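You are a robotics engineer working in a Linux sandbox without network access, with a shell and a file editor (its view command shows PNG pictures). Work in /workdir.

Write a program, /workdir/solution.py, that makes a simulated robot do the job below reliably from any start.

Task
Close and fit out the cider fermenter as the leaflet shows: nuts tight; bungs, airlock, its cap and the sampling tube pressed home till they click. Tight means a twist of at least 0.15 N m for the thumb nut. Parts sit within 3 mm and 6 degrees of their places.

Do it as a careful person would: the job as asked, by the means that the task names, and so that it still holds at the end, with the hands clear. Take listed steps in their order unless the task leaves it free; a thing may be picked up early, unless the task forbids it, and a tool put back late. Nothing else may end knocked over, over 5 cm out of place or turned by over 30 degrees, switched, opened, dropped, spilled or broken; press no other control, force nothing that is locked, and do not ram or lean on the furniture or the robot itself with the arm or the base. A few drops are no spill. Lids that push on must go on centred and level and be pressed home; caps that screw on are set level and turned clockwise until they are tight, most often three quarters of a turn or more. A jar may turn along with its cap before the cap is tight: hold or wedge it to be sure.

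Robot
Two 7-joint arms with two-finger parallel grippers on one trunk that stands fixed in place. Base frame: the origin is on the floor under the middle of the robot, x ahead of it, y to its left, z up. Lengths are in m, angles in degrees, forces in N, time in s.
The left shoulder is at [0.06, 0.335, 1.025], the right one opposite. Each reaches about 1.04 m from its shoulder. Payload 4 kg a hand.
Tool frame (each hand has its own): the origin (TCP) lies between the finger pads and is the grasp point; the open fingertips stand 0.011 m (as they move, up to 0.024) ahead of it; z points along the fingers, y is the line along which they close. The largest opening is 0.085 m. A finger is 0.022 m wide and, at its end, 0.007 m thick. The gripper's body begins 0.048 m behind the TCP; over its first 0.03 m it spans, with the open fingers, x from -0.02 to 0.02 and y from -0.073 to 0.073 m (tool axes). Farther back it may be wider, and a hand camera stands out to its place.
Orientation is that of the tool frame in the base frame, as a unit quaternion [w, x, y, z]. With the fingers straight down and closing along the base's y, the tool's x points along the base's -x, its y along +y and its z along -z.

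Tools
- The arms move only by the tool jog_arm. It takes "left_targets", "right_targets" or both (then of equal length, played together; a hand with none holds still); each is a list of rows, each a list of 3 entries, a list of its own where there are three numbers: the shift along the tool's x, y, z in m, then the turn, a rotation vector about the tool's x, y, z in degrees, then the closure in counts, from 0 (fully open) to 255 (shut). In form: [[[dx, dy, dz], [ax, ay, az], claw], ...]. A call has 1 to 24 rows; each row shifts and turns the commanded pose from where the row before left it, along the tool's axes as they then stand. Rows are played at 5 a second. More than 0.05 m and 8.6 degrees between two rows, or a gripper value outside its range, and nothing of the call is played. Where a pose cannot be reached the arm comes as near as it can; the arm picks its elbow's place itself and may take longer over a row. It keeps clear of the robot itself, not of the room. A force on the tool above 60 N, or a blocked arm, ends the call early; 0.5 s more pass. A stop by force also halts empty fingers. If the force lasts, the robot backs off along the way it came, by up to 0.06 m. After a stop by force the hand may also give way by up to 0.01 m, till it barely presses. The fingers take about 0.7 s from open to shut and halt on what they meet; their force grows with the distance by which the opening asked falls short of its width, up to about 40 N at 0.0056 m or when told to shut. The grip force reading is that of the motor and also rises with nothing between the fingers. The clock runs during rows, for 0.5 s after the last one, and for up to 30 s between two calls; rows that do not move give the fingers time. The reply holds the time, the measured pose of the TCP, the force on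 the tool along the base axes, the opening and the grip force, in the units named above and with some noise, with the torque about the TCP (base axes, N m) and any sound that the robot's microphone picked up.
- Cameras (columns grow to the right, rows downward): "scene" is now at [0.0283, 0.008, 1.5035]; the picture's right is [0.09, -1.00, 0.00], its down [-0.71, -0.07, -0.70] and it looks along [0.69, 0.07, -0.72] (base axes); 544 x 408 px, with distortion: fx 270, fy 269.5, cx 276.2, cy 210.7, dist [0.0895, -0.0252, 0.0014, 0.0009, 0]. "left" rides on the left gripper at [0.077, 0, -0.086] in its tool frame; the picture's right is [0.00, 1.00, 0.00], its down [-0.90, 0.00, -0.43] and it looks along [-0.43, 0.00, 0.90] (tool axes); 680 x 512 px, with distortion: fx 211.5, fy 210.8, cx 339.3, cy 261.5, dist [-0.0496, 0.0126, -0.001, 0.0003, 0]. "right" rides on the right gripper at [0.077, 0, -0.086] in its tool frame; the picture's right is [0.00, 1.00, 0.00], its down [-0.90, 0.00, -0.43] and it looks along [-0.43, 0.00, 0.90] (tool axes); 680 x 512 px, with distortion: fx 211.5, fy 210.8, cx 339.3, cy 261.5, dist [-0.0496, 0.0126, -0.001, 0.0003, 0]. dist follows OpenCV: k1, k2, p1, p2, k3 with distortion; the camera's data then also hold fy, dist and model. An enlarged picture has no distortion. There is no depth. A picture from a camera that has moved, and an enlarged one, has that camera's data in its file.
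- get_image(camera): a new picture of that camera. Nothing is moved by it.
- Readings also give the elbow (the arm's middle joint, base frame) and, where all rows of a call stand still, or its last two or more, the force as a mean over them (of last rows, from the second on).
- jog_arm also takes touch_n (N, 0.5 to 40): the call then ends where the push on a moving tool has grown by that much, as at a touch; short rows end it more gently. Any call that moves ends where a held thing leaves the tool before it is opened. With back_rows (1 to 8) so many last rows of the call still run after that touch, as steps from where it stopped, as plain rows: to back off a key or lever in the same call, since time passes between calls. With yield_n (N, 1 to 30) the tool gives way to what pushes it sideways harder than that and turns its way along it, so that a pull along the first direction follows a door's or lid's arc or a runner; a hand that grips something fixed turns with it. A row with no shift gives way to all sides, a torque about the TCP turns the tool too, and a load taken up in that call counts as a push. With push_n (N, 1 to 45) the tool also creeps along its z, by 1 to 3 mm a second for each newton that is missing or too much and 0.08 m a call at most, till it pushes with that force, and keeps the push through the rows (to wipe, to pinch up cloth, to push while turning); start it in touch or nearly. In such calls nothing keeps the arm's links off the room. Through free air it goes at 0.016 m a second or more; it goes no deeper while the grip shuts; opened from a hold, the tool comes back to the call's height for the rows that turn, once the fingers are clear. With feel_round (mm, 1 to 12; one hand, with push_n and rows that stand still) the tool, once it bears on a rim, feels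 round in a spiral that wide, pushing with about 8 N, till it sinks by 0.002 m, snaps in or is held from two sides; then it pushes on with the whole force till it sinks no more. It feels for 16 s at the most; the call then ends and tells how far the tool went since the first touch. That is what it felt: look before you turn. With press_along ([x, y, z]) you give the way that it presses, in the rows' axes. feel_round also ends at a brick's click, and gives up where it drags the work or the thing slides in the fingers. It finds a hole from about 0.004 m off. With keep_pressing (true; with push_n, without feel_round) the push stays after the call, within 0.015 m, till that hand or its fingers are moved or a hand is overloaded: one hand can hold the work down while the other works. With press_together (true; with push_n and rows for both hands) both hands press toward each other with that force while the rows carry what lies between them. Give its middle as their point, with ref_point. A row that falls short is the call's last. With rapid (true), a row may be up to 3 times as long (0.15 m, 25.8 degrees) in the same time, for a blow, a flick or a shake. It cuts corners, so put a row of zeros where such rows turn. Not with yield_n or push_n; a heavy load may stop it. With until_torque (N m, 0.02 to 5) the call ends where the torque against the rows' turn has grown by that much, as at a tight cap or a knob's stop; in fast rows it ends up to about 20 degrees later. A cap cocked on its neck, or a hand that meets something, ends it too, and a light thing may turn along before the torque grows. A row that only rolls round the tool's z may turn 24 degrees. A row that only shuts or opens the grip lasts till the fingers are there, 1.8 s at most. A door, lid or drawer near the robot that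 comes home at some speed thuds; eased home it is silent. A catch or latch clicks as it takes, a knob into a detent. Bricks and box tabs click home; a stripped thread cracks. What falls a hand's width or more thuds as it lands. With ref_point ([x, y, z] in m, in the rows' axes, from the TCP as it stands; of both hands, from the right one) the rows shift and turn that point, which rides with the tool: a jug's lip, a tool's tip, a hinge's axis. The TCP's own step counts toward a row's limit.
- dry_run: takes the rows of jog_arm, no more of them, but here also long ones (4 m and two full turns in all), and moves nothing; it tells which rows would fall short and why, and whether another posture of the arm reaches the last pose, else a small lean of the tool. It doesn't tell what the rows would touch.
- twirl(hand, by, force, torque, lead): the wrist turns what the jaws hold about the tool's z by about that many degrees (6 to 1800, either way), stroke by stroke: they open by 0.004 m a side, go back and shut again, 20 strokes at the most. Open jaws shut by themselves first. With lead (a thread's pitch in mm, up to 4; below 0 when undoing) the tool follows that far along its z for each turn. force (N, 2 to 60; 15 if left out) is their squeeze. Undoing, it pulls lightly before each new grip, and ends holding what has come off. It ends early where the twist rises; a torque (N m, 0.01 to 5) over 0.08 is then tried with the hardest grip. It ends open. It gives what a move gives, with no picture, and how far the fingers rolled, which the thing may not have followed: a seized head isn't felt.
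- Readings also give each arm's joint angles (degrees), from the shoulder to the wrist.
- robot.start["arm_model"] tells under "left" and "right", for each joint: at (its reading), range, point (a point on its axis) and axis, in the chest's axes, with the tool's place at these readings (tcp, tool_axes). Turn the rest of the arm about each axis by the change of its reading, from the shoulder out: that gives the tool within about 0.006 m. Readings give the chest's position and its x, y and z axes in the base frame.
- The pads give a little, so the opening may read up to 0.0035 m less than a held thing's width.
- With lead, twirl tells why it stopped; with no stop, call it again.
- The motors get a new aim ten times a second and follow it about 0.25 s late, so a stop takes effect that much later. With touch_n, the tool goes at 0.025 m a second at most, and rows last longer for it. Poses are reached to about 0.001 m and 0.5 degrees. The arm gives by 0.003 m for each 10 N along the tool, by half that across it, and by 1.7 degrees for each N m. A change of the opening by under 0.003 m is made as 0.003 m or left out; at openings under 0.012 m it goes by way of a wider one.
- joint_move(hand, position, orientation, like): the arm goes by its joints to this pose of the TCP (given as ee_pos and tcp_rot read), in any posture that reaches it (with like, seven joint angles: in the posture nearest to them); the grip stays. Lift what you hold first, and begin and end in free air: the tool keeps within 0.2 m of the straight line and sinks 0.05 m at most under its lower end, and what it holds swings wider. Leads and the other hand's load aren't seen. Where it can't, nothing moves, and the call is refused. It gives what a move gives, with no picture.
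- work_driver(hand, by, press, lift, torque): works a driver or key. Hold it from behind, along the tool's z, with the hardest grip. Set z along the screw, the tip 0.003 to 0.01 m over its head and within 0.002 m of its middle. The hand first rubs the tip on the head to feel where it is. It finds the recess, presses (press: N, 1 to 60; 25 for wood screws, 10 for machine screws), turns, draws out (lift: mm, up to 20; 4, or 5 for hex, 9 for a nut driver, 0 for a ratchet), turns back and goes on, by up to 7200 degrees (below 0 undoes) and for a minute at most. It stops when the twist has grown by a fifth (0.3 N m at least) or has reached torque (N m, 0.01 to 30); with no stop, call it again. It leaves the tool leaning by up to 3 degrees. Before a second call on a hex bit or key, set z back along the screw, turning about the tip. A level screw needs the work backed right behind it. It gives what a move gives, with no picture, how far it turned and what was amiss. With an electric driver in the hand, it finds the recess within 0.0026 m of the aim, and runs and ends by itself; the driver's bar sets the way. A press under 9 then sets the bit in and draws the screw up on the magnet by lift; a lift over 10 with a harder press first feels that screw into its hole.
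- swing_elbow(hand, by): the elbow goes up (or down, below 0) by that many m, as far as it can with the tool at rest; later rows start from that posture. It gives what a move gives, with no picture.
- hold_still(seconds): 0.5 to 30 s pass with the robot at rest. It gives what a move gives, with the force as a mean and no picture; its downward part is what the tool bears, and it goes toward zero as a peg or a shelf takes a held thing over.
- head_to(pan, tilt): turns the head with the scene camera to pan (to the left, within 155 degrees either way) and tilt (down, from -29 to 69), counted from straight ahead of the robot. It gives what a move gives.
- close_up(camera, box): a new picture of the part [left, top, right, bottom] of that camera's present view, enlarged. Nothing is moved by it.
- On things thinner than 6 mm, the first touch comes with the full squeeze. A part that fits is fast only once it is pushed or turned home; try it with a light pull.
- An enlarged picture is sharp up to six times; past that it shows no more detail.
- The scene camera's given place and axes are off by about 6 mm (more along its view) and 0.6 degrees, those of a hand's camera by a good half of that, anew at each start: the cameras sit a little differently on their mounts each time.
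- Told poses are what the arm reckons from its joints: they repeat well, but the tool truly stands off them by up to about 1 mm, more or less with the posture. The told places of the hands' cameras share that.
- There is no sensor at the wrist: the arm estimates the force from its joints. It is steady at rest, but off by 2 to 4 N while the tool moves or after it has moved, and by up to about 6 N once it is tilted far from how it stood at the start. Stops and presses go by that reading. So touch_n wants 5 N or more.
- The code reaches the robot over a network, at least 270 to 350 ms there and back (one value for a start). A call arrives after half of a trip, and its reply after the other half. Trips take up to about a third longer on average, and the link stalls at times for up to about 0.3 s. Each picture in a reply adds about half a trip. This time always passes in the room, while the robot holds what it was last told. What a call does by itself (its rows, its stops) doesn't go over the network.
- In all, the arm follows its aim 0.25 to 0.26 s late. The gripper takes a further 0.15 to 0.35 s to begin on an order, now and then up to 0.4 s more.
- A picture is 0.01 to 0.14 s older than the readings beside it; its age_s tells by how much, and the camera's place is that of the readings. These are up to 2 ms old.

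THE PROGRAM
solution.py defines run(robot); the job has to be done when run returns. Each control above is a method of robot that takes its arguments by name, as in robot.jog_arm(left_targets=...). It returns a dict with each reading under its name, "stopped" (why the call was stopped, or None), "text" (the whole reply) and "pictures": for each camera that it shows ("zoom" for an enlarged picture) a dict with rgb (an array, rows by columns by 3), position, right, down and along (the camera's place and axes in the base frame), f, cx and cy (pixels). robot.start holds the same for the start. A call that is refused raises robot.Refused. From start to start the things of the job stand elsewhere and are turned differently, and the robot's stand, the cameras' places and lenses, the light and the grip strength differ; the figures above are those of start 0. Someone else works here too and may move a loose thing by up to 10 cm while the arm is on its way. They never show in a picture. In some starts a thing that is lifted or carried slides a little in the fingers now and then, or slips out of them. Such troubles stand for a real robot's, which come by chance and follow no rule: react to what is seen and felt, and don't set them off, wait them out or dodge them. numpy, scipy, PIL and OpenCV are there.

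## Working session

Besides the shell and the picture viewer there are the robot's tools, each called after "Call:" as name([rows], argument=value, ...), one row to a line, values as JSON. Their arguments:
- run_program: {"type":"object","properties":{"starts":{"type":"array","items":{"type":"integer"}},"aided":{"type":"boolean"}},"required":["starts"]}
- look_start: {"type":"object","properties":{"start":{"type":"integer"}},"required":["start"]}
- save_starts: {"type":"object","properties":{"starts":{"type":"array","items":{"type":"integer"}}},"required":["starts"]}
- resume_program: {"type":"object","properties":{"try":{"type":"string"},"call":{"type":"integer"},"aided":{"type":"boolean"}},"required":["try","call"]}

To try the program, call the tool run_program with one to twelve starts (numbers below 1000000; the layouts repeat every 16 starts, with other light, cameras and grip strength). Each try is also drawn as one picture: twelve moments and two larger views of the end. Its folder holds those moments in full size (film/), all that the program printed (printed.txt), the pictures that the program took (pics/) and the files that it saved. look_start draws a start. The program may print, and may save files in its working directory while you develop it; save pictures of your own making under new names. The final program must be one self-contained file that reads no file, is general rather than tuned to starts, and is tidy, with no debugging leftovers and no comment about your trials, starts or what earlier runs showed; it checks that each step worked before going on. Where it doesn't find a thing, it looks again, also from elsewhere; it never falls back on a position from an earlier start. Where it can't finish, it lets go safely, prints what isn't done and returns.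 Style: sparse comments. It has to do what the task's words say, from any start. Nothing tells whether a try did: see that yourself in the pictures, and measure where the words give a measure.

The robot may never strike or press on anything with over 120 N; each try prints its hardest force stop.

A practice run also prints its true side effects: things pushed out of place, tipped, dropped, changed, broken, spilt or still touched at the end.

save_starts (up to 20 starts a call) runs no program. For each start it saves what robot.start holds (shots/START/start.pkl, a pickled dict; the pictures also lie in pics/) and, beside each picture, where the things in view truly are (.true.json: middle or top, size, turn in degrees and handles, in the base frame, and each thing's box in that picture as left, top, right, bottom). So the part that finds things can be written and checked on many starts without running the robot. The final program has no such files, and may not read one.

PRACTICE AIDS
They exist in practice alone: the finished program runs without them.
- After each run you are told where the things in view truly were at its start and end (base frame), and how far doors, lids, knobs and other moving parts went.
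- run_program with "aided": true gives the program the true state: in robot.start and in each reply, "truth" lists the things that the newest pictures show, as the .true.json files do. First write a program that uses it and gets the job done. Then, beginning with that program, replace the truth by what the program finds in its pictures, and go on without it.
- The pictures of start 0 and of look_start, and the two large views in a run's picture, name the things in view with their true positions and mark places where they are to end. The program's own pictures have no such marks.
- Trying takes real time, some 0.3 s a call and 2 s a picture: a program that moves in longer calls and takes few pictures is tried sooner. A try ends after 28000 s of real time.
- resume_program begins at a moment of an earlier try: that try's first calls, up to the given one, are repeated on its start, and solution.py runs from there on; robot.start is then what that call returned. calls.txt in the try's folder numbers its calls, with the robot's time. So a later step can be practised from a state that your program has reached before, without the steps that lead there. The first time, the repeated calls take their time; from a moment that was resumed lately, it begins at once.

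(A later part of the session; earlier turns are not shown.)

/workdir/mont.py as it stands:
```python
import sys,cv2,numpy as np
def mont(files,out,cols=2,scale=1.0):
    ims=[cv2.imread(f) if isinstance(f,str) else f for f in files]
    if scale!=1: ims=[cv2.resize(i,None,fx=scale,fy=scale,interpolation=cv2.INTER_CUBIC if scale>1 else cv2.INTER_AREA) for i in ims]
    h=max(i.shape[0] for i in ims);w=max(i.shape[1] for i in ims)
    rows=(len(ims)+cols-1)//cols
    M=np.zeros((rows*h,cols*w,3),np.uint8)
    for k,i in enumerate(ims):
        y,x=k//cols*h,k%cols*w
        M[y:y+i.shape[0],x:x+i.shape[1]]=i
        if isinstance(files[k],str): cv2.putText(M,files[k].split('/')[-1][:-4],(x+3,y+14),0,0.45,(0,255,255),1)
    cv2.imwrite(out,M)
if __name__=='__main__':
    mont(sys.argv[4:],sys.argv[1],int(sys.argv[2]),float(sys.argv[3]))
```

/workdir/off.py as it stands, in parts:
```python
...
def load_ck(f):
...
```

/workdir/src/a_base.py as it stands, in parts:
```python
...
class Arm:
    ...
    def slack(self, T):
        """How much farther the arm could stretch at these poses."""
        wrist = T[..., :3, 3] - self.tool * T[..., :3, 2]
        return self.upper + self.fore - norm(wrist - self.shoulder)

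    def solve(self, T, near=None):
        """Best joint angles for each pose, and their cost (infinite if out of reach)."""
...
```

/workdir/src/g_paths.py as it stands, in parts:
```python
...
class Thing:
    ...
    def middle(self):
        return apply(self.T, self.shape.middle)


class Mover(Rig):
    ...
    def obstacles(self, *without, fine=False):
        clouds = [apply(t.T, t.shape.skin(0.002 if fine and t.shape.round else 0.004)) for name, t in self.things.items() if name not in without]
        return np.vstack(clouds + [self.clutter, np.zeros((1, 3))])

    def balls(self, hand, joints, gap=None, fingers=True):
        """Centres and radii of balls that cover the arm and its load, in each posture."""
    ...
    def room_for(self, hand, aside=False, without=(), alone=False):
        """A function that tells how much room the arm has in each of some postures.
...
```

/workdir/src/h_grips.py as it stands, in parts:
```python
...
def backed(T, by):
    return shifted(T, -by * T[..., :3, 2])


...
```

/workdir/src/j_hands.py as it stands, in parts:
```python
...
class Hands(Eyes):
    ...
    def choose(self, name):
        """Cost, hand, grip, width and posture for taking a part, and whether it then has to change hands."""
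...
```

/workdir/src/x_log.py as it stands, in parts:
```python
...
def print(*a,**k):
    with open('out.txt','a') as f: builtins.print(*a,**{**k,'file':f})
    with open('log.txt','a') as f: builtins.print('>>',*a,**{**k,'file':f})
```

```bash
cd /workdir && cut -c1-210 runs/025_start10/out.txt | grep -v "^  p\[" | head -150
```

```text
== checkpoint survey: call 54 t=121.6 cpu=73
   locate seal ring [ 0.825 -0.283  0.751] m0.91 err [ 0.5 -0.  -2.7] tilt 0/0 # 58
   choose seal ring c2.2 right tilt 0 w11  # 58
   seize right ('seal ring', 0.0108) # 65
seal ring right 0.0108 lean 0 156.3
   entered seal ring [0.3 2.2 0.2]
   inspect seal ring [86, 87] [0.82 0.8 ] [1.66 1.96] [ 0.2 -0.5  0.3]
   is_home seal ring True err [ 0.3 -1.1 -3. ] tilt 0/0 # 87
== checkpoint seal ring: call 87 t=188.8 cpu=78
   locate lid [0.777 0.344 0.77 ] m0.91 err [ 0.8  0.7 -1.2] tilt 0/0 # 91
   choose lid c0.6 left tilt 0 w30  # 91
   seize left ('lid', 0.0284) # 98
lid left 0.0284 lean 0 223.2
   entered lid [0.4 0.1 0.1]
   inspect lid [118, 119] [0.74 0.79] [1.83 1.96] [0.4 0.2 0.2]
   is_home lid True err [ 0.6 -0.1 -2.4] tilt 0/0 # 119
== checkpoint lid: call 119 t=260.0 cpu=84
   choose first nut c0.1 left tilt 0 w27  # 119
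   choose second nut c3.8 left tilt 150 w27 HO # 119
   choose first nut c3.8 right tilt 150 w27 HO # 119
   choose second nut c0.4 left tilt 10 w27  # 119
   locate first nut [0.744 0.161 0.747] m0.55 err [ 0.9 -0.3 -2.3] tilt 1/0 # 124
   choose first nut c0.1 left tilt 0 w27  # 124
   seize left ('first nut', 0.0268) # 131
first nut left 0.0268 lean 1 295.7
   entered first nut [0.4 6.  1.6]
   twirl fingers rolled: 890.0 ; strokes: 6 3.1 1.8
   twirl fingers rolled: 890.0 ; strokes: 6 1.8 2.0
   twirl fingers rolled: 410.0 ; strokes: 5 ; stopped: the twist at the wrist rose to the torque asked for 1.7 2.3
   inspect first nut [153, 154] [0.56 0.53] [1.24 1.96] [ 0.5 -0.2  1.9]
   is_home first nut True err [-0.1  1.  -2.1] tilt 2/0 # 154
== checkpoint first nut: call 154 t=512.0 cpu=94
   locate second nut [0.631 0.163 0.747] m0.64 err [ 0.6  0.1 -1.8] tilt 180/180 # 160
   choose second nut c3.8 left tilt 150 w27 HO # 160
   seize left ('second nut', 0.0256) # 170
   seize right ('second nut', 0.0252) # 192
   pass_over left 0.0252 # 194
second nut right 0.0252 lean 95 600.2
   entered second nut [0.1 5.9 0.5]
   twirl fingers rolled: 890.0 ; strokes: 6 4.5 0.6
   twirl fingers rolled: 720.0 ; strokes: 5 3.5 0.6
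   twirl fingers rolled: 553.0 ; strokes: 6 ; stopped: the twist at the wrist rose to the torque asked for 2.8 1.0
   inspect second nut [217, 218] [0.57 0.56] [1.92 1.96] [ 0.2 -0.1  1.1]
   is_home second nut True err [ 0.8 -0.  -2. ] tilt 1/0 # 218
== checkpoint second nut: call 218 t=831.7 cpu=103
   locate red bung [0.635 0.446 0.763] m0.88 err [ 0.6  1.6 -0.6] tilt 0/0 # 223
   choose red bung c0.6 left tilt 10 w30  # 223
   seize left ('red bung', 0.022) # 231
red bung left 0.022 lean 10 864.1
   entered red bung [0.1 6.5 0.7]
   press 10 [-2.5 -0.1  9.4] 0.5 10.5 
   press 15 [-2.3  0.4 14. ] 1.6 10.5 
   press 20 [-1.8  0.8 19.4] 3.3 10.5 
   press 25 [-3.3  0.8 25.1] 3.4 10.5 
   press 30 [-2.8  1.1 29.6] 3.5 10.5 
   press 35 [-2.6  1.7 35. ] 3.5 10.5 
   press 40 [-2.2  1.2 39. ] 3.6 10.5 
   press 45 [-3.1  0.7  1.3] 3.6 10.5 stops so far: 1 ; stopped in row 10 (left hand): the arm was blocked (hand on something outside); the commanded pose is now the measured one
   inspect red bung [260, 261] [0.81 0.86] [1.65 1.79] [0.  2.8 1.3]
   inspect red bung [264, 267] [0.62 0.87] [1.67 1.71] [0.5 3.3 1.1]
   is_home red bung False err [ 0.6  0.9 -1.6] tilt 1/1 # 267
   press 10 [0.6 0.6 9.5] 0.0 9.2 stops so far: 1
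   press 15 [-0.9 -0.5 15.3] 0.1 9.2 stops so far: 1
   press 20 [-1.2  0.8 19.7] 2.2 9.2 heard: snap ; stops so far: 1
   thumb red bung True # 279
   inspect red bung [280, 281] [0.81 0.84] [1.62 1.67] [0.1 0.4 0.1]
   is_home red bung True err [ 0.9  0.9 -1.5] tilt 0/0 # 281
== checkpoint red bung: call 281 t=974.8 cpu=111
   locate blue bung [0.636 0.393 0.766] m0.81 err [-0.2  1.5  1.9] tilt 0/0 # 285
   choose blue bung c0.5 left tilt 5 w26  # 285
   seize left ('blue bung', 0.02) # 292
blue bung left 0.02 lean 5 1003.2
   entered blue bung [0.5 7.3 0.6]
   press 10 [-1.6 -0.9  9.6] 1.1 11.3 stops so far: 1
   press 15 [ 0.  -0.3 13.8] 2.2 11.3 stops so far: 1
   press 20 [-1.3  0.1 19.4] 6.2 11.3 heard: snap ; stops so far: 1
   inspect blue bung [315, 316] [0.68 0.78] [1.75 1.79] [0.4 1.6 0.9]
   is_home blue bung True err [ 0.3 -0.3 -0.3] tilt 1/0 # 316
== checkpoint blue bung: call 316 t=1041.3 cpu=117
   locate yellow bung [0.535 0.296 0.754] m0.85 err [0.7 0.4 0.6] tilt 0/0 # 321
   choose yellow bung c0.4 left tilt 5 w23  # 321
   seize left ('yellow bung', 0.014) # 328
yellow bung left 0.014 lean 5 1071.9
   entered yellow bung [ 1.2 10.6  0.2]
   press 10 [-2.1 -0.7  9.6] 3.6 14.6 stops so far: 1
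   press 15 [-2.4  0.2 14.3] 4.5 14.6 stops so far: 1
   press 20 [-0.6 -0.5 19.6] 5.3 14.6 stops so far: 1
   press 25 [-0.5 -0.7 24.7] 9.5 14.6 heard: snap ; stops so far: 1
   inspect yellow bung [353, 354] [0.78 0.81] [1.75 1.96] [0.5 1.2 0.5]
   is_home yellow bung True err [ 0.5 -0.1 -0.7] tilt 0/0 # 354
== checkpoint yellow bung: call 354 t=1120.2 cpu=124
   locate airlock body [0.543 0.031 0.755] m0.68 err [ 1.6  0.3 -1.4] tilt 90/90 # 361
   choose airlock body c0.9 left tilt 35 w32  # 361
   seize left ('airlock body', 0.032) # 369
airlock body left 0.032 lean 55 1162.2
   entered airlock body [0.7 1.  0.5]
   press 10 [-2.5 -1.2 10.2] 0.1 5.0 stops so far: 1
   press 15 [-1.3 -1.5 14.2] 0.2 5.0 stops so far: 1
   press 20 [-0.9 -1.2 18.6] 0.4 5.0 stops so far: 1
   press 25 [-0.9 -0.4 25.4] 0.7 5.0 stops so far: 1
   press 30 [-0.1 -0.6 30.7] 1.2 5.0 heard: snap ; stops so far: 1
   inspect airlock body [397, 398] [0.76 0.7 ] [1.75 1.75] [ 0.1 -0.1  0.7]
   is_home airlock body True err [ 1.1  2.4 -1.7] tilt 1/1 # 398
== checkpoint airlock body: call 398 t=1226.3 cpu=133
   locate bell [ 0.553 -0.325  0.745] m0.68 err [-1.   1.4 -3.8] tilt 88/89 # 404
   choose bell c2.5 right tilt 90 w19  # 404
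   seize right ('bell', 0.0187) # 413
bell right 0.0187 lean 4 1261.8
Trouble: the right hand did not get to its place (None).
      at settle:1054 < line_up:2058 < enter:2085 < install:2248 Trouble call 428
== checkpoint trouble: call 428 t=1294.1 cpu=136
bell right 0.0187 lean 88 1297.4
Trouble: the right hand did not get to its place (None).
      at settle:1054 < line_up:2058 < enter:2085 < install:2248 Trouble call 439
== checkpoint trouble: call 439 t=1311.2 cpu=138
   put_down right  # 447
   locate bell [ 0.604 -0.533  0.745] m0.58 err [ 0.5 -1.  -3.9] tilt 90/89 # 452
   choose bell c2.3 right tilt 90 w19  # 452
   seize right ('bell', 0.0187) # 459
bell right 0.0187 lean 3 1357.8
   entered bell [  1.7 -18.2   1.3]
   inspect bell [484, 485] [0.7  0.62] [0.86 1.08] [ 0.6 -0.2  0.4]
   is_home bell True err [ 0.6  1.4 -2.7] tilt 0/0 # 485
== checkpoint bell: call 485 t=1400.5 cpu=155
   locate airlock cap [ 0.727 -0.438  0.756] m0.81 err [-0.2 -0.  -1.9] tilt 20/20 # 491
   choose airlock cap c0.1 right tilt 15 w39  # 491
   seize right ('airlock cap', 0.0389) # 498
airlock cap right 0.0389 lean 17 1435.1
   entered airlock cap [0.6 2.1 0.2]
   press 10 [-1.4  0.   9.9] 0.2 6.1 stops so far: 1
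   press 15 [-2.2 -1.1 14.7] 0.4 6.1 stops so far: 1
   press 20 [-1.4  0.2 20.2] 1.5 6.1 heard: snap ; stops so far: 1
   inspect airlock cap [522, 523] [0.8  0.85] [1.31 2.  ] [0.  0.7 0.4]
   is_home airlock cap True err [-0.1 -0.6 -1.3] tilt 0/0 # 523
== checkpoint airlock cap: call 523 t=1482.4 cpu=161
   locate thermometer [ 0.516 -0.065  0.796] m0.72 err [ 0.4  0.2 -2.1] tilt 180/180 # 528
   choose thermometer c2.7 right tilt 165 w4 HO # 528
   seize right ('thermometer', 0.004) # 536
   seize left ('thermometer', 0.0373) # 557
   pass_over right 0.0373 # 559
thermometer left 0.0373 lean 103 1564.5
   entered thermometer [1.5 0.1 0.6]
   inspect thermometer [585, 586] [0.79 0.54] [1.11 1.26] [2.2 0.1 1.2]
   inspect thermometer [589, 592] [0.64 0.55] [1.06 1.33] [ 1.5 -0.   0.5]
   is_home thermometer True err [ 1.8 -0.3 -2.1] tilt 1/0 # 592
== checkpoint thermometer: call 592 t=1643.0 cpu=180
   locate sampling tube [ 0.681 -0.196  0.809] m0.62 err [ 0.8  0.4 -1.3] tilt 0/0 # 597
   choose sampling tube c0.2 right tilt 10 w16  # 597
   seize right ('sampling tube', 0.0157) # 605
sampling tube right 0.0157 lean 9 1679.0
```

```bash
cd /workdir && cut -c1-210 runs/025_start10/out.txt | tail -12; grep -n "^#42[0-9]\|^#43[0-9]" runs/025_start10/log.txt | cut -c1-260; cat runs/025_start10/printed.txt | tail
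```

```text
  p[613, 615] place [0.69 0.55] sh [1.0, 1.4] part [0.45 0.74] off [0.7 0.7 0.8] [ 0.8 -0.5  0.2] u0.34
  p[617, 618] place [0.71 0.55] sh [1.0, 1.3] part [0.41 0.72] off [ 0.2 -0.1 -0. ] [-0.   0.1  0. ] u0.31
  p[620, 622] place [0.72 0.64] sh [0.9, 1.0] part [0.41 0.89 0.72] off [-0.2  0.1  0. ] [0.  0.  0.2] u0.19
  p[627, 628] place [0.58 0.66] sh [0.3, 0.6] part [0.3 0. ] off [-0.4 -0.  -0.2] [ 0.   0.3 -0. ] u0.84
   entered sampling tube [0.7 1.1 0.4]
   press 10 [-0.7 -1.7 10.3] 0.2 5.1 stops so far: 1
   press 15 [ 0.1 -0.9 14.5] 0.3 5.1 stops so far: 1
   press 20 [ 0.3 -0.5 19.7] 0.4 5.1 stops so far: 1
   press 25 [ 0.1 -0.7 24.9] 1.7 5.1 heard: snap ; stops so far: 1
   inspect sampling tube [636, 637] [0.75 0.71] [1.38 1.71] [0.7 0.  0.3]
   is_home sampling tube True err [ 1.  -0.6 -1. ] tilt 0/0 # 637
== checkpoint sampling tube: call 637 t=1752.3 cpu=190
604:#420 joint_move right {'position': [0.684, 0.004, 1.048], 'like': [-0.792, 74.797, -15.548, 32.308, -72.196, 97.181, -73.978]} rows=0 t=1279.6 p=[0.6846, 0.0041, 1.0479] q=[-1, 76, -18, 32, -70, 97, -74] F=[-2.8, -0.3, -0.7] M=[0.2, 0.27, -0.49] gap=0.0187
605:#421 jog_arm right {} rows=2 t=1281.0 p=[0.6843, 0.004, 1.0179] q=[-1, 78, -17, 32, -70, 96, -72] F=[-1.6, -0.4, -0.3] M=[0.16, 0.25, -0.36] gap=0.0187 gf=40.9 | stops so far: 1
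606:#422 jog_arm left {} rows=2 t=1283.0 p=[0.5004, 0.5203, 1.0984] q=[-97, 23, -77, 97, 0, 50, 42] F=[-1.0, 0.0, -1.0] M=[-0.02, -0.33, 0.08] gap=0.0851 gf=0.1 | stops so far: 1
607:#423 close_up  {'camera': 'right', 'box': [242, 186, 436, 332]}
608:#424 joint_move left {'position': [0.624, 0.113, 1.029], 'like': [-20.619, 29.113, -61.97, 101.742, 61.927, 35.199, 7.261]} rows=0 t=1288.7 p=[0.6239, 0.1131, 1.0296] q=[-18, 30, -58, 100, 61, 34, 9] F=[-0.2, 1.0, -1.7] M=[-0.25, -0.29, -0.06] gap=0.0851 g
609:#425 close_up  {'camera': 'left', 'box': [266, 107, 412, 217]}
611:#426 jog_arm right {} rows=1 t=1291.6 p=[0.6823, 0.0032, 1.0128] q=[-1, 77, -17, 33, -69, 96, -69] F=[-0.7, 3.2, 3.1] M=[0.49, 0.37, -0.05] gap=0.0187 gf=40.8 | stops so far: 1
612:#427 jog_arm right {} rows=1 t=1292.9 p=[0.6821, 0.0028, 1.0127] q=[-1, 77, -17, 33, -69, 96, -68] F=[-0.8, 2.7, 7.1] M=[0.57, 0.43, -0.06] gap=0.0187 gf=40.2 | stops so far: 1
613:#428 jog_arm right {} rows=1 t=1294.1 p=[0.682, 0.0023, 1.0125] q=[-1, 77, -17, 34, -69, 96, -68] F=[-1.7, 2.9, 10.9] M=[0.62, 0.5, -0.14] gap=0.0187 gf=40.4 | stops so far: 1
617:#429 hold_still  {'seconds': 1.0}
618:#430 jog_arm right {} rows=1 t=1297.4 p=[0.6823, 0.0023, 1.0125] q=[-1, 77, -17, 34, -69, 96, -68] F=[-2.7, 2.8, 9.1] M=[0.62, 0.51, -0.13] gap=0.0187 gf=40.9 | stops so far: 1
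620:#431 joint_move right {'position': [0.683, 0.003, 1.048], 'like': [-0.884, 73.784, -15.617, 32.453, -70.214, 96.871, -72.309]} rows=0 t=1298.8 p=[0.6829, 0.003, 1.0475] q=[-1, 74, -17, 32, -69, 96, -72] F=[-2.3, 1.4, -1.8] M=[0.28, 0.37, -0.31] gap=0.0187 
621:#432 jog_arm right {} rows=2 t=1300.3 p=[0.6827, 0.0028, 1.0179] q=[-1, 77, -17, 32, -68, 96, -70] F=[-0.5, 1.5, 0.7] M=[-0.02, 0.23, 0.02] gap=0.0187 gf=40.9 | stops so far: 1
622:#433 jog_arm left {} rows=2 t=1301.7 p=[0.6239, 0.1134, 1.0294] q=[-18, 30, -58, 100, 61, 34, 9] F=[-1.0, 0.7, -1.5] M=[-0.21, -0.36, -0.04] gap=0.0851 gf=0.0 | stops so far: 1
623:#434 close_up  {'camera': 'right', 'box': [242, 186, 435, 331]}
624:#435 joint_move left {'position': [0.625, 0.098, 1.054], 'like': [8.352, 23.122, -34.171, 93.76, 54.551, 44.87, 20.444]} rows=0 t=1305.0 p=[0.6254, 0.0984, 1.0546] q=[8, 24, -34, 93, 55, 45, 21] F=[0.0, -0.7, -1.7] M=[0.0, -0.26, 0.01] gap=0.0851 gf=0.0 | 
625:#436 close_up  {'camera': 'left', 'box': [267, 106, 413, 216]}
627:#437 jog_arm right {} rows=1 t=1308.8 p=[0.684, 0.0005, 1.0122] q=[-1, 78, -17, 31, -68, 97, -71] F=[-1.0, 2.5, 6.8] M=[0.02, 0.33, 0.13] gap=0.0187 gf=41.0 | stops so far: 1
628:#438 jog_arm right {} rows=1 t=1310.0 p=[0.6844, 0.0007, 1.0124] q=[-1, 78, -17, 30, -68, 97, -72] F=[-2.8, 2.0, 11.0] M=[0.18, 0.37, -0.02] gap=0.0187 gf=41.0 | stops so far: 1
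629:#439 jog_arm right {} rows=1 t=1311.2 p=[0.685, -0.0002, 1.0121] q=[-1, 78, -17, 31, -68, 97, -71] F=[-4.1, 2.0, 14.3] M=[0.23, 0.49, -0.05] gap=0.0187 gf=40.7 | stops so far: 1
fitted 12 troubles 2 [] t 1764.5 cpu 190
```

```bash
cd /workdir && cut -c1-200 runs/025_start11/out.txt | sed -n '18,90p'
```

```text
  p[105, 106] place [0.   0.67] sh [0.0, 0.2] part [0.75 0.7 ] off [ 0.1 -0.1  0.6] [ 0. -0. -0.] u0.13
  p[109, 110] place [0.61 0.8 ] sh [0.4, 0.3] part [0.75 0.73] off [-0.1 -0.  -0.6] [0.1 0.1 0.1] u0.13
   entered lid [0.1 0.4 0.4]
   inspect lid [113, 114] [0.81 0.76] [1.87 1.96] [0.1 0.2 0.4]
   is_home lid True err [0.  0.6 0.6] tilt 0/0 # 114
== checkpoint lid: call 114 t=254.6 cpu=76
   choose first nut c0.2 left tilt 5 w27  # 114
   choose second nut c4.2 left tilt 120 w27 HO # 114
   choose first nut c4.2 right tilt 120 w27 HO # 114
   choose second nut c0.9 left tilt 15 w27  # 114
   locate first nut [0.759 0.154 0.747] m0.51 err [ 0.8  0.1 -1.5] tilt 3/0 # 120
   choose first nut c0.2 left tilt 5 w27  # 120
   seize left ('first nut', 0.0256) # 130
first nut left 0.0256 lean 6 300.4
  p[137, 139] place [0.69 0.81] sh [1.1, 0.2] part [0.51 0.55] off [-0.  -0.2 -0.5] [-1.2  0.2  0.1] u0.21
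  p[141, 142] place [0.69 0.8 ] sh [1.1, 0.3] part [0.54 0.55] off [-0.3  0.2  0.1] [-0.1  0.   0. ] u0.16
  p[145, 146] place [0.73 0.79] sh [1.2, 0.6] part [0.54 0.38] off [-0.1 -0.1  0.1] [-0.6 -1.2 -0. ] u0.18
   entered first nut [1.3 4.6 1.4]
   twirl fingers rolled: 880.0 ; strokes: 6 0.8 4.8
   twirl fingers rolled: 720.0 ; strokes: 5 -2.2 4.8
   twirl fingers rolled: 592.0 ; strokes: 6 ; stopped: the twist at the wrist rose to the torque asked for -3.3 4.6
   inspect first nut [153, 154] [0.52 0.51] [1.74 1.97] [ 1.1 -0.1  2.2]
   is_home first nut True err [ 0.1 -0.2 -0. ] tilt 2/0 # 154
== checkpoint first nut: call 154 t=525.1 cpu=86
   locate second nut [0.679 0.193 0.751] m0.64 err [ 0.2  0.7 -0.7] tilt 58/57 # 159
   choose second nut c4.7 right tilt 35 w27  # 159
Trouble: the fingers met something on their way to the second nut.
      at close_in:1785 < seize:1788 < w:2397 < take:1822 < fetch:1836 < install:2242 Trouble call 168
== checkpoint trouble: call 168 t=563.7 cpu=88
   locate second nut [0.679 0.191 0.75 ] m0.55 err [-0.3 -0.7 -2.3] tilt 57/57 # 173
   choose second nut c5.4 right tilt 35 w27  # 173
   seize right ('second nut', 0.0264) # 181
second nut right 0.0264 lean 32 599.2
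  p[189, 191] place [0.71 0.71] sh [1.0, 0.4] part [0.74 0.61] off [ 0.6 -1.   0.1] [-0.1 -0.7 -0.2] u0.25
  p[193, 194] place [0.69 0.7 ] sh [1.5, 0.5] part [0.76 0.6 ] off [ 0.   0.1 -0.4] [ 0.1 -0.  -0. ] u0.22
  p[198, 199] place [0.59 0.7 ] sh [0.5, 0.9] part [0.75 0.64] off [-0.   0.2  0.4] [-0.2 -0.1  0. ] u0.23
   entered second nut [1.1 7.9 0.2]
Trouble: the second nut is not where it was.
      at close_in:1777 < seize:1788 < w:2397 < screw:2150 < install:2250 Trouble call 207
== checkpoint trouble: call 207 t=654.3 cpu=93
Trouble: the second nut is not where it was.
      at close_in:1777 < seize:1788 < w:2397 < screw:2150 < install:2250 Trouble call 213
== checkpoint trouble: call 213 t=667.4 cpu=93
Trouble: the second nut is not where it was.
      at close_in:1777 < seize:1788 < w:2397 < screw:2150 < install:2250 Trouble call 219
== checkpoint trouble: call 219 t=679.5 cpu=94
Trouble: the second nut is not where it was.
      at close_in:1777 < seize:1788 < w:2397 < screw:2150 < install:2250 Trouble call 225
== checkpoint trouble: call 225 t=692.3 cpu=94
Trouble: the second nut is not where it was.
      at close_in:1777 < seize:1788 < w:2397 < screw:2150 < install:2250 Trouble call 231
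== checkpoint trouble: call 231 t=705.1 cpu=94
GIVING UP it failed too often
```

```bash
cd /workdir/runs/025_start10 && sed -n '/== checkpoint airlock body/,/== checkpoint bell/p' out.txt | cut -c1-200; grep -n "try bell" log.txt | tail -30 | cut -c1-150; ls p04[0-8]*.png | tr '\n' ' '
```

```text
== checkpoint airlock body: call 398 t=1226.3 cpu=133
   locate bell [ 0.553 -0.325  0.745] m0.68 err [-1.   1.4 -3.8] tilt 88/89 # 404
   choose bell c2.5 right tilt 90 w19  # 404
   seize right ('bell', 0.0187) # 413
bell right 0.0187 lean 4 1261.8
  p[423, 425] place [0.78 0.57] sh [2.7, 1.1] part [0.66 0.14] off [ 1.2 -0.3  0.6] [ 2.3 -2.1  0. ] u0.21
Trouble: the right hand did not get to its place (None).
      at settle:1054 < line_up:2058 < enter:2085 < install:2248 Trouble call 428
== checkpoint trouble: call 428 t=1294.1 cpu=136
bell right 0.0187 lean 88 1297.4
  p[434, 436] place [0.77 0.71] sh [2.3, 1.4] part [0.58 0.15] off [2.3 0.6 0.4] [-1.4 -0.1  0. ] u0.18
Trouble: the right hand did not get to its place (None).
      at settle:1054 < line_up:2058 < enter:2085 < install:2248 Trouble call 439
== checkpoint trouble: call 439 t=1311.2 cpu=138
   put_down right  # 447
   locate bell [ 0.604 -0.533  0.745] m0.58 err [ 0.5 -1.  -3.9] tilt 90/89 # 452
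   choose bell c2.3 right tilt 90 w19  # 452
   seize right ('bell', 0.0187) # 459
bell right 0.0187 lean 3 1357.8
  p[466, 468] place [0.8  0.47] sh [1.8, 1.7] part [0.52 0.67] off [ 5.  -0.1 -0.6] [ 2.6 -2.9  0. ] u0.16
  p[470, 471] place [0.8  0.72] sh [2.0, 2.0] part [0.52 0.69] off [-0.6  0.1 -0.1] [-0.7  0.4  0. ] u0.15
  p[473, 474] place [0.8  0.74] sh [1.8, 1.9] part [0.6  0.69] off [ 0.1  0.6 -0.2] [ 0.2 -0.8  0. ] u0.15
  p[476, 477] place [0.81 0.74] sh [2.0, 2.0] part [0.59 0.7 ] off [-0.2  0.   0.2] [-0.1  0.   0. ] u0.15
  p[480, 481] place [0.83 0.41] sh [1.4, 0.9] part [0.59 0.52] off [  2.3   0.6 -21.3] [-1.2 -0.4  0.4] u0.44
   entered bell [  1.7 -18.2   1.3]
   inspect bell [484, 485] [0.7  0.62] [0.86 1.08] [ 0.6 -0.2  0.4]
   is_home bell True err [ 0.6  1.4 -2.7] tilt 0/0 # 485
== checkpoint bell: call 485 t=1400.5 cpu=155
580:   try bell [401, 404] at [ 0.5531 -0.3244  0.7453] tilt 88 share 0.68 col 0.95 merit 0.68
581:   try bell [401, 404] at [ 0.5533 -0.3244  0.7456] tilt 88 share 0.67 col 0.95 merit 0.67
582:   try bell [401, 404] at [ 0.5526 -0.3223  0.7551] tilt 124 share 0.26 col 0.64 merit 0.26
583:   try bell [401, 404] at [ 0.553  -0.3246  0.7452] tilt 88 share 0.68 col 0.92 merit 0.68
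647:   try bell [449, 452] at [ 0.6037 -0.5323  0.7439] tilt 88 share 0.58 col 0.82 merit 0.58
648:   try bell [449, 452] at [ 0.6035 -0.533   0.7451] tilt 90 share 0.58 col 0.93 merit 0.58
649:   try bell [449, 452] at [ 0.6037 -0.5315  0.744 ] tilt 89 share 0.53 col 0.86 merit 0.53
650:   try bell [449, 452] at [ 0.6117 -0.5275  0.7537] tilt 53 share 0.23 col 0.69 merit 0.23
p0401.png p0404.png p0408.png p0410.png p0423.png p0425.png p0434.png p0436.png p0449.png p0452.png p0456.png p0466.png p0468.png p0470.png p0471.png p0473.png p0474.png p0476.png p0477.png p0480.png p0481.png p0484.png p0485.png p0488.png 
```

```bash
cd /workdir/runs/025_start10 && python3 ../../mont.py /tmp/m.png 4 0.55 p0401.png p0404.png p0410.png p0423_o.jpg p0425_o.jpg p0436_o.jpg p0449.png p0452.png p0466_o.jpg p0468_o.jpg p0480_o.jpg p0481_o.jpg
```

```text
(no output)
```

View /tmp/m.png

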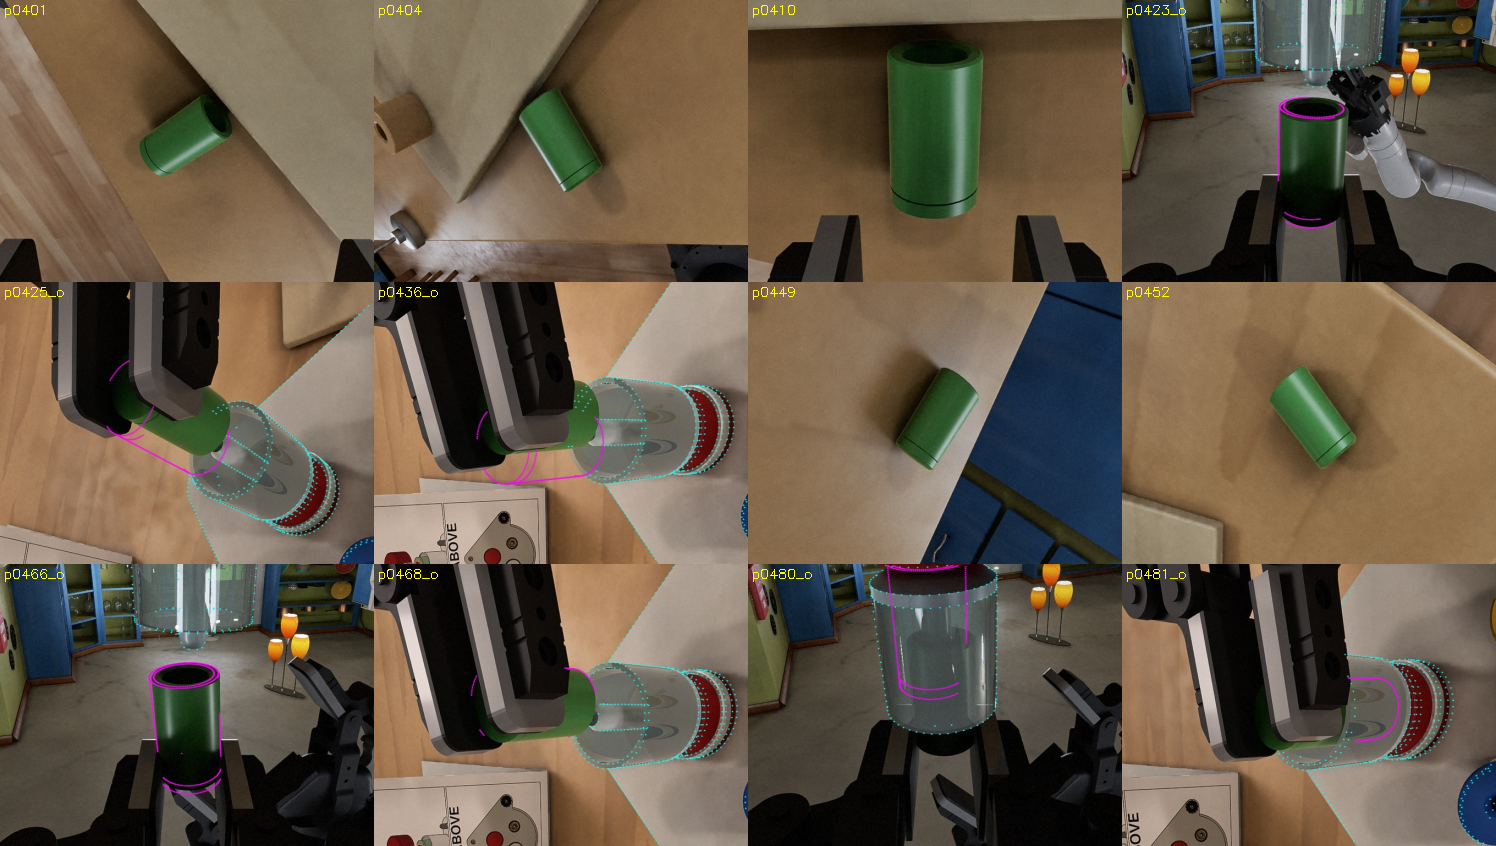

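```bash
cd /workdir && cut -c1-200 runs/025_start7/out.txt | grep -v "^  p\[" | sed -n '1,200p' | tail -62; cut -c1-200 runs/025_start13/out.txt | grep -v "^  p\[" | tail -32
```

```text
   inspect red bung [231, 232] [0.79 0.95] [1.5  1.67] [0.1 0.4 0.5]
   is_home red bung True err [ 0.3 -0.  -1.3] tilt 1/1 # 232
== checkpoint red bung: call 232 t=856.8 cpu=96
   locate blue bung [0.631 0.386 0.767] m0.87 err [0.3 0.6 2.6] tilt 0/0 # 238
   choose blue bung c0.5 left tilt 5 w26  # 238
   seize left ('blue bung', 0.0195) # 245
blue bung left 0.0195 lean 5 887.4
   entered blue bung [ 1.2 11.7  0.2]
   press 10 [-1.2 -1.5  9.4] 0.6 15.7 
   press 15 [-1.6 -0.9 14.5] 4.1 15.7 
   press 20 [-3.1 -0.1 20.6] 5.0 15.7 
   press 25 [-1.4  0.  25.6] 5.7 15.7 
   press 30 [-1.8  0.1 28.3] 10.1 15.7 heard: snap
   inspect blue bung [270, 271] [0.74 0.82] [1.75 1.79] [0.9 1.9 0.8]
   is_home blue bung True err [ 0.7 -0.1  1.2] tilt 1/0 # 271
== checkpoint blue bung: call 271 t=933.2 cpu=102
   locate yellow bung [0.586 0.512 0.755] m0.89 err [0.4 0.8 1.6] tilt 0/0 # 277
   choose yellow bung c0.4 left tilt 5 w23  # 277
   seize left ('yellow bung', 0.0141) # 284
yellow bung left 0.0134 lean 5 964.8
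   entered yellow bung [ 0.9 11.2  0.6]
   press 10 [-2.7  0.5  9.9] 0.7 15.2 
   press 15 [-2.2  0.2 15.4] 4.2 15.2 
   press 20 [-2.1  0.3 19. ] 5.1 15.2 
   press 25 [-1.7  0.7 24.1] 5.6 15.2 
   press 30 [-2.   0.6 30. ] 6.3 15.2 
   press 35 [ 0.2 -1.7 33.9] 11.1 15.2 heard: snap
   inspect yellow bung [311, 312] [0.77 0.89] [1.75 1.96] [0.4 1.3 1.2]
   is_home yellow bung True err [ 1.2 -0.6 -0.3] tilt 1/1 # 312
== checkpoint yellow bung: call 312 t=1022.1 cpu=108
   locate airlock body [ 0.58  -0.218  0.765] m0.70 err [ 1.  -0.7 -0.9] tilt 90/90 # 316
   choose airlock body c4.0 right tilt 135 w8 HO # 316
Trouble: the right hand has no room to start from.
      at stand_off:1758 < close_in:1765 < seize:1788 < w:2397 < take:1822 < fetch:1836 < install:2242 Trouble call 317
== checkpoint trouble: call 317 t=1040.1 cpu=111
   locate airlock body [ 0.58  -0.218  0.765] m0.68 err [ 0.7 -0.7 -0.7] tilt 90/90 # 323
   choose airlock body c3.9 right tilt 135 w8 HO # 323
Trouble: the right hand has no room to start from.
      at stand_off:1758 < close_in:1765 < seize:1788 < w:2397 < take:1822 < fetch:1836 < install:2242 Trouble call 324
== checkpoint trouble: call 324 t=1055.3 cpu=114
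   locate airlock body [ 0.58  -0.218  0.765] m0.65 err [ 0.9 -0.6 -0.6] tilt 90/90 # 329
   choose airlock body c3.7 right tilt 135 w8 HO # 329
Trouble: the right hand has no room to start from.
      at stand_off:1758 < close_in:1765 < seize:1788 < w:2397 < take:1822 < fetch:1836 < install:2242 Trouble call 330
== checkpoint trouble: call 330 t=1069.0 cpu=117
   locate airlock body [ 0.58  -0.218  0.765] m0.69 err [ 0.8 -0.6 -0.6] tilt 90/90 # 336
   choose airlock body c3.5 right tilt 135 w8 HO # 336
Trouble: the right hand has no room to start from.
      at stand_off:1758 < close_in:1765 < seize:1788 < w:2397 < take:1822 < fetch:1836 < install:2242 Trouble call 337
== checkpoint trouble: call 337 t=1085.5 cpu=120
   find thermometer [ 0.8545 -0.2338  0.7504] # 349
   locate airlock body [ 0.58  -0.218  0.765] m0.66 err [ 0.8 -1.1 -1. ] tilt 90/90 # 349
   choose airlock body c3.4 right tilt 135 w8 HO # 349
Trouble: the right hand has no room to start from.
      at stand_off:1758 < close_in:1765 < seize:1788 < w:2397 < take:1822 < fetch:1836 < install:2242 Trouble call 350
== checkpoint trouble: call 350 t=1121.2 cpu=126
   locate airlock body [ 0.58  -0.218  0.765] m0.62 err [ 1.  -0.6 -0.7] tilt 90/90 # 356
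   choose airlock body c3.1 right tilt 135 w8 HO # 356
Trouble: the right hand has no room to start from.
      at stand_off:1758 < close_in:1765 < seize:1788 < w:2397 < take:1822 < fetch:1836 < install:2242 Trouble call 357
== checkpoint trouble: call 357 t=1136.5 cpu=129
GIVING UP it failed too often
first nut left 0.0264 lean 5 276.2
   entered first nut [0.3 5.5 2.6]
   twirl fingers rolled: 880.0 ; strokes: 6 3.8 2.1
   twirl fingers rolled: 720.0 ; strokes: 5 2.0 2.0
   twirl fingers rolled: 592.0 ; strokes: 6 ; stopped: the twist at the wrist rose to the torque asked for 0.1 2.5
   inspect first nut [157, 158] [0.51 0.53] [1.9  1.96] [ 0.3 -0.1  1.9]
   is_home first nut True err [ 0.2 -0.3 -0.7] tilt 2/0 # 158
== checkpoint first nut: call 158 t=499.6 cpu=91
   locate second nut [ 0.685 -0.118  0.747] m0.53 err [ 0.7 -0.1 -1.7] tilt 1/0 # 163
   choose second nut c0.4 right tilt 10 w27  # 163
   seize right ('second nut', 0.0267) # 171
second nut right 0.0267 lean 9 534.0
   entered second nut [0.4 5.6 1.6]
Trouble: the right hand has no room to start from.
      at stand_off:1758 < close_in:1765 < seize:1788 < w:2397 < screw:2150 < install:2250 Trouble call 192
== checkpoint trouble: call 192 t=569.8 cpu=96
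Trouble: the right hand has no room to start from.
      at stand_off:1758 < close_in:1765 < seize:1788 < w:2397 < screw:2150 < install:2250 Trouble call 194
== checkpoint trouble: call 194 t=573.2 cpu=96
Trouble: the right hand has no room to start from.
      at stand_off:1758 < close_in:1765 < seize:1788 < w:2397 < screw:2150 < install:2250 Trouble call 196
== checkpoint trouble: call 196 t=576.5 cpu=96
Trouble: the right hand has no room to start from.
      at stand_off:1758 < close_in:1765 < seize:1788 < w:2397 < screw:2150 < install:2250 Trouble call 198
== checkpoint trouble: call 198 t=579.9 cpu=96
Trouble: the right hand has no room to start from.
      at stand_off:1758 < close_in:1765 < seize:1788 < w:2397 < screw:2150 < install:2250 Trouble call 200
== checkpoint trouble: call 200 t=583.2 cpu=96
Trouble: the right hand has no room to start from.
      at stand_off:1758 < close_in:1765 < seize:1788 < w:2397 < screw:2150 < install:2250 Trouble call 202
== checkpoint trouble: call 202 t=586.7 cpu=96
GIVING UP it failed too often
```

```bash
cd /workdir && cat > /tmp/t7.py <<'E'
exec(open('/workdir/off.py').read())
g=load_ck('runs/025_start7/ck_317.pkl'); g.strictness=1
for n,t in g.things.items(): print(n,t.middle.round(3),t.T[:3,2].round(2))
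name='airlock body'
p=g.choose(name); print(p[0],p[1],p[3],p[4].round(),p[5])
hand=p[1]; goal=g.things[name].T@p[2]; print(goal.round(3))
poses=np.array([backed(goal,d) for d in (0,0.03,0.045,0.06,0.08,0.11,0.14)])
q,c=g.arms[hand].solve(poses,p[4]); print(q.round(),c, g.arms[hand].slack(poses))
print(g.room_for(hand,True)(q,0.018), g.room_for(hand,True)(q,0.018,False), g.room_for(hand,alone=True)(q,0.018))
C,r=g.balls(hand,q,0.018); ob=g.obstacles(); d,i=cKDTree(ob).query(C[3]); k=np.argmin(d-r); print(k,C[3][k],r[k],ob[i[k]])
E
OMP_NUM_THREADS=1 python3 /tmp/t7.py
```

```text
jar [0.677 0.002 0.827] [-0.  0.  1.]
lid board [0.729 0.335 0.75 ] [-0. -0.  1.]
airlock board [ 0.686 -0.278  0.778] [ 0. -0.  1.]
airlock cap [ 0.619 -0.34   0.761] [ 0.01 -0.    1.  ]
bell [ 0.565 -0.294  0.765] [-0.01  0.    1.  ]
sampling tube [ 0.68  -0.183  0.81 ] [-0.01 -0.01  1.  ]
thermometer [ 0.831 -0.226  0.76 ] [-0.22 -0.92  0.33]
seal ring [0.665 0.005 0.89 ] [-0.  0.  1.]
lid [0.678 0.002 0.904] [-0.  0.  1.]
first nut [0.69  0.085 0.911] [-0.  0.  1.]
second nut [ 0.64  -0.074  0.911] [-0.  0.  1.]
red bung [ 0.694 -0.003  0.913] [-0.  0.  1.]
blue bung [0.658 0.036 0.912] [-0.  0.  1.]
yellow bung [ 0.642 -0.015  0.912] [-0.  0.  1.]
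airlock body [ 0.58  -0.218  0.765] [-0.83  0.56 -0.  ]
4.005137481595138 right 0.008 [-10.  79. -15.  34. -17. 102. -24.] True
[[ 0.685 -0.546 -0.483  0.61 ]
 [-0.251 -0.799  0.547 -0.242]
 [-0.684 -0.253 -0.684  0.779]
 [ 0.     0.     0.     1.   ]]
[[ -10.   79.  -15.   34.  -17.  102.  -24.]
 [ -13.   82.  -30.   23.   -4.  109.  -29.]
 [ -12.   84.  -30.   16.   -4.  115.  -30.]
 [  -8.   89.   75.    2. -109.  125.  -29.]
 [  -9.   88.   75.    2. -109.  126.  -29.]
 [ -10.   87.   75.    2. -109.  128.  -29.]
 [ -11.   85.   75.    2. -109.  130.  -29.]] [0.017  0.6181 1.6261    inf    inf    inf    inf] [ 0.0306  0.0149  0.0067 -0.0018 -0.0133 -0.0313 -0.05  ]
[-0.0051  0.0144  0.0282  0.0394  0.0444  0.045   0.045 ] [0.0124 0.0329 0.0432 0.045  0.045  0.045  0.045 ] [-0.0051  0.0144  0.0282  0.0394  0.0444  0.045   0.045 ]
2 [ 0.6314 -0.2929  0.8214] 0.018 [ 0.6218 -0.3218  0.7728]
```

```bash
cd /workdir/runs/025_start11 && grep -n "^#16[0-8]\|^#17[4-9]\|^#18[0-2]\|^#19[5-9]\|^#20[0-7]" log.txt | sed 's/q=\[[^]]*\]//; s/M=\[[^]]*\]//' | cut -c1-230; python3 ../../mont.py /tmp/m.png 4 0.55 p0156.png p0159.png p0164.png p0177.png p0193_o.jpg p0194_o.jpg p0198_o.jpg p0199_o.jpg p0206.png; ls p01[5-9]*.png p020*.png | tr '\n' ' '
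```

```text
224:#160 jog_arm right {} rows=2 t=541.2 p=[0.5, -0.5201, 1.1014]  F=[0.7, -1.5, 1.6]  gap=0.0372 gf=0.0 | 
225:#161 joint_move left {'position': [0.5, 0.52, 1.101], 'like': [-100.606, 21.852, -81.294, 98.683, -0.325, 49.81, 40.574]} rows=0 t=546.9 p=[0.4999, 0.5199, 1.1003]  F=[1.7, -2.7, 0.9]  gap=0.0477 gf=0.1 | 
226:#162 joint_move right {'position': [0.678, 0.038, 1.143], 'like': [-13.96, 36.114, -66.797, 90.236, 79.091, 22.523, 8.024]} rows=0 t=552.2 p=[0.6777, 0.0377, 1.1435]  F=[0.6, -3.3, 1.0]  gap=0.0372 gf=0.1 | 
227:#163 joint_move right {'position': [0.613, 0.134, 0.854], 'like': [9.389, 58.79, -55.142, 90.104, 97.622, 34.531, 7.727]} rows=0 t=554.6 p=[0.6127, 0.1346, 0.8541]  F=[0.2, -2.7, 0.4]  gap=0.0372 gf=0.2 | 
228:#164 jog_arm right {} rows=4 t=556.4 p=[0.6446, 0.163, 0.8048]  F=[0.5, -2.1, 1.8]  gap=0.0372 gf=0.1 | 
229:#165 close_up  {'camera': 'right', 'box': [282, 224, 395, 309]}
230:#166 jog_arm right {} rows=2 t=558.9 p=[0.6556, 0.1719, 0.7896]  F=[-0.2, -2.2, 0.2]  gap=0.0372 gf=0.0 | 
231:#167 jog_arm right {'touch_n': 7} rows=9 t=561.7 p=[0.6674, 0.1814, 0.7735]  F=[-2.2, -3.7, 5.0]  gap=0.0372 gf=0.1 | 
232:#168 jog_arm right {} rows=4 t=563.7 p=[0.6395, 0.1551, 0.8163]  F=[2.0, -1.8, 1.4]  gap=0.0372 gf=0.0 | 
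248:#174 jog_arm right {} rows=2 t=579.7 p=[0.6394, 0.1552, 0.8159]  F=[-0.2, -2.0, 0.3]  gap=0.0372 gf=0.0 | 
249:#175 joint_move right {'position': [0.563, 0.192, 0.815], 'like': [24.408, 57.867, -39.048, 76.562, 52.728, 31.853, 32.527]} rows=0 t=583.4 p=[0.5629, 0.1916, 0.8156]  F=[1.3, -0.8, -0.4]  gap=0.0372 gf=0.1 | 
250:#176 joint_move right {'position': [0.63, 0.14, 0.865], 'like': [27.321, 49.961, -19.439, 75.211, 20.666, 25.948, 55.538]} rows=0 t=586.2 p=[0.6302, 0.14, 0.8656]  F=[0.7, -0.5, -1.0]  gap=0.0372 gf=0.0 | 
251:#177 jog_arm right {} rows=4 t=588.1 p=[0.6535, 0.1657, 0.8106]  F=[0.6, -1.7, 1.4]  gap=0.0372 gf=0.1 | 
252:#178 close_up  {'camera': 'right', 'box': [281, 224, 395, 309]}
253:#179 jog_arm right {} rows=2 t=590.5 p=[0.6616, 0.1725, 0.7923]  F=[-0.6, -1.8, -0.3]  gap=0.0372 gf=0.0 | 
254:#180 jog_arm right {'touch_n': 7} rows=9 t=593.4 p=[0.671, 0.1824, 0.7728]  F=[0.1, -1.7, 2.7]  gap=0.0372 gf=0.3 | 
255:#181 jog_arm right {} rows=2 t=595.3 p=[0.6708, 0.1826, 0.7714]  F=[0.1, -1.7, 1.4]  gap=0.0264 gf=41.7 | 
257:#182 jog_arm right {} rows=3 t=597.0 p=[0.671, 0.1823, 0.7927]  F=[-0.8, -0.4, 0.1]  gap=0.0264 gf=41.7 | 
273:#195 jog_arm right {} rows=1 t=628.2 p=[0.6819, -0.0719, 0.9472]  F=[0.1, -1.6, 0.5]  gap=0.0264 gf=42.1 | 
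274:#196 jog_arm right {'touch_n': 6} rows=11 t=631.2 p=[0.6814, -0.0709, 0.9402]  F=[1.9, -2.2, 1.5]  gap=0.0264 gf=42.1 | stopped in row 10 (right hand): the force on the tool changed by as much as was asked; the commanded pose 
275:#197 jog_arm right {'touch_n': 6} rows=7 t=633.4 p=[0.6813, -0.0709, 0.9402]  F=[1.1, -2.2, 1.1]  gap=0.0264 gf=42.1 | stopped in row 5 (right hand): the force on the tool changed by as much as was asked; the commanded pose no
276:#198 close_up  {'camera': 'right', 'box': [256, 235, 421, 359]}
277:#199 close_up  {'camera': 'left', 'box': [282, 124, 395, 210]}
280:#200 jog_arm right {} rows=2 t=637.8 p=[0.6813, -0.0709, 0.9402]  F=[1.2, -2.2, 0.5]  gap=0.0372 gf=0.1 | 
281:#201 jog_arm right {} rows=4 t=639.7 p=[0.6681, -0.0467, 0.9811]  F=[1.0, -3.4, 0.2]  gap=0.0372 gf=0.1 | 
282:#202 jog_arm right {} rows=2 t=641.2 p=[0.6681, -0.0468, 0.9811]  F=[0.8, -3.7, 0.3]  gap=0.0372 gf=0.1 | 
283:#203 joint_move right {'position': [0.655, -0.059, 0.991], 'like': [28.936, 59.876, -14.465, 20.91, 27.481, 104.668, 43.839]} rows=0 t=644.5 p=[0.6548, -0.0597, 0.9919]  F=[1.8, -3.3, -0.8]  gap=0.0372 gf=0.1 | 
284:#204 joint_move right {'position': [0.689, -0.085, 1.0], 'like': [19.994, 62.948, -15.538, 10.272, 14.456, 107.127, -1.59]} rows=0 t=648.1 p=[0.6893, -0.0843, 0.9997]  F=[1.9, -0.8, 0.1]  gap=0.0372 gf=0.0 | 
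285:#205 jog_arm right {} rows=1 t=649.5 p=[0.6892, -0.0856, 0.9855]  F=[-0.2, -1.9, 1.3]  gap=0.0372 gf=0.1 | 
286:#206 close_up  {'camera': 'right', 'box': [281, 225, 395, 310]}
287:#207 jog_arm right {} rows=1 t=654.3 p=[0.6876, -0.086, 1.0148]  F=[1.4, -2.2, 0.3]  gap=0.0372 gf=0.1 | 
p0153.png p0154.png p0157.png p0159.png p0165.png p0171.png p0173.png p0178.png p0189.png p0191.png p0193.png p0194.png p0198.png p0199.png p0206.png [ WARN:0@0.008] global loadsave.cpp:275 findDecoder imread_('p0156.png'): can't open/read file: check file path/integrity
[ WARN:0@0.016] global loadsave.cpp:275 findDecoder imread_('p0164.png'): can't open/read file: check file path/integrity
[ WARN:0@0.016] global loadsave.cpp:275 findDecoder imread_('p0177.png'): can't open/read file: check file path/integrity
Traceback (most recent call last):
  File "/workdir/runs/025_start11/../../mont.py", line 14, in <module>
    mont(sys.argv[4:],sys.argv[1],int(sys.argv[2]),float(sys.argv[3]))
    ~~~~^^^^^^^^^^^^^^^^^^^^^^^^^^^^^^^^^^^^^^^^^^^^^^^^^^^^^^^^^^^^^^
  File "/workdir/runs/025_start11/../../mont.py", line 4, in mont
    if scale!=1: ims=[cv2.resize(i,None,fx=scale,fy=scale,interpolation=cv2.INTER_CUBIC if scale>1 else cv2.INTER_AREA) for i in ims]
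                      ~~~~~~~~~~^^^^^^^^^^^^^^^^^^^^^^^^^^^^^^^^^^^^^^^^^^^^^^^^^^^^^^^^^^^^^^^^^^^^^^^^^^^^^^^^^^^^^^^
cv2.error: OpenCV(4.12.0) /io/opencv/modules/imgproc/src/resize.cpp:4208: error: (-215:Assertion failed) !ssize.empty() in function 'resize'
```

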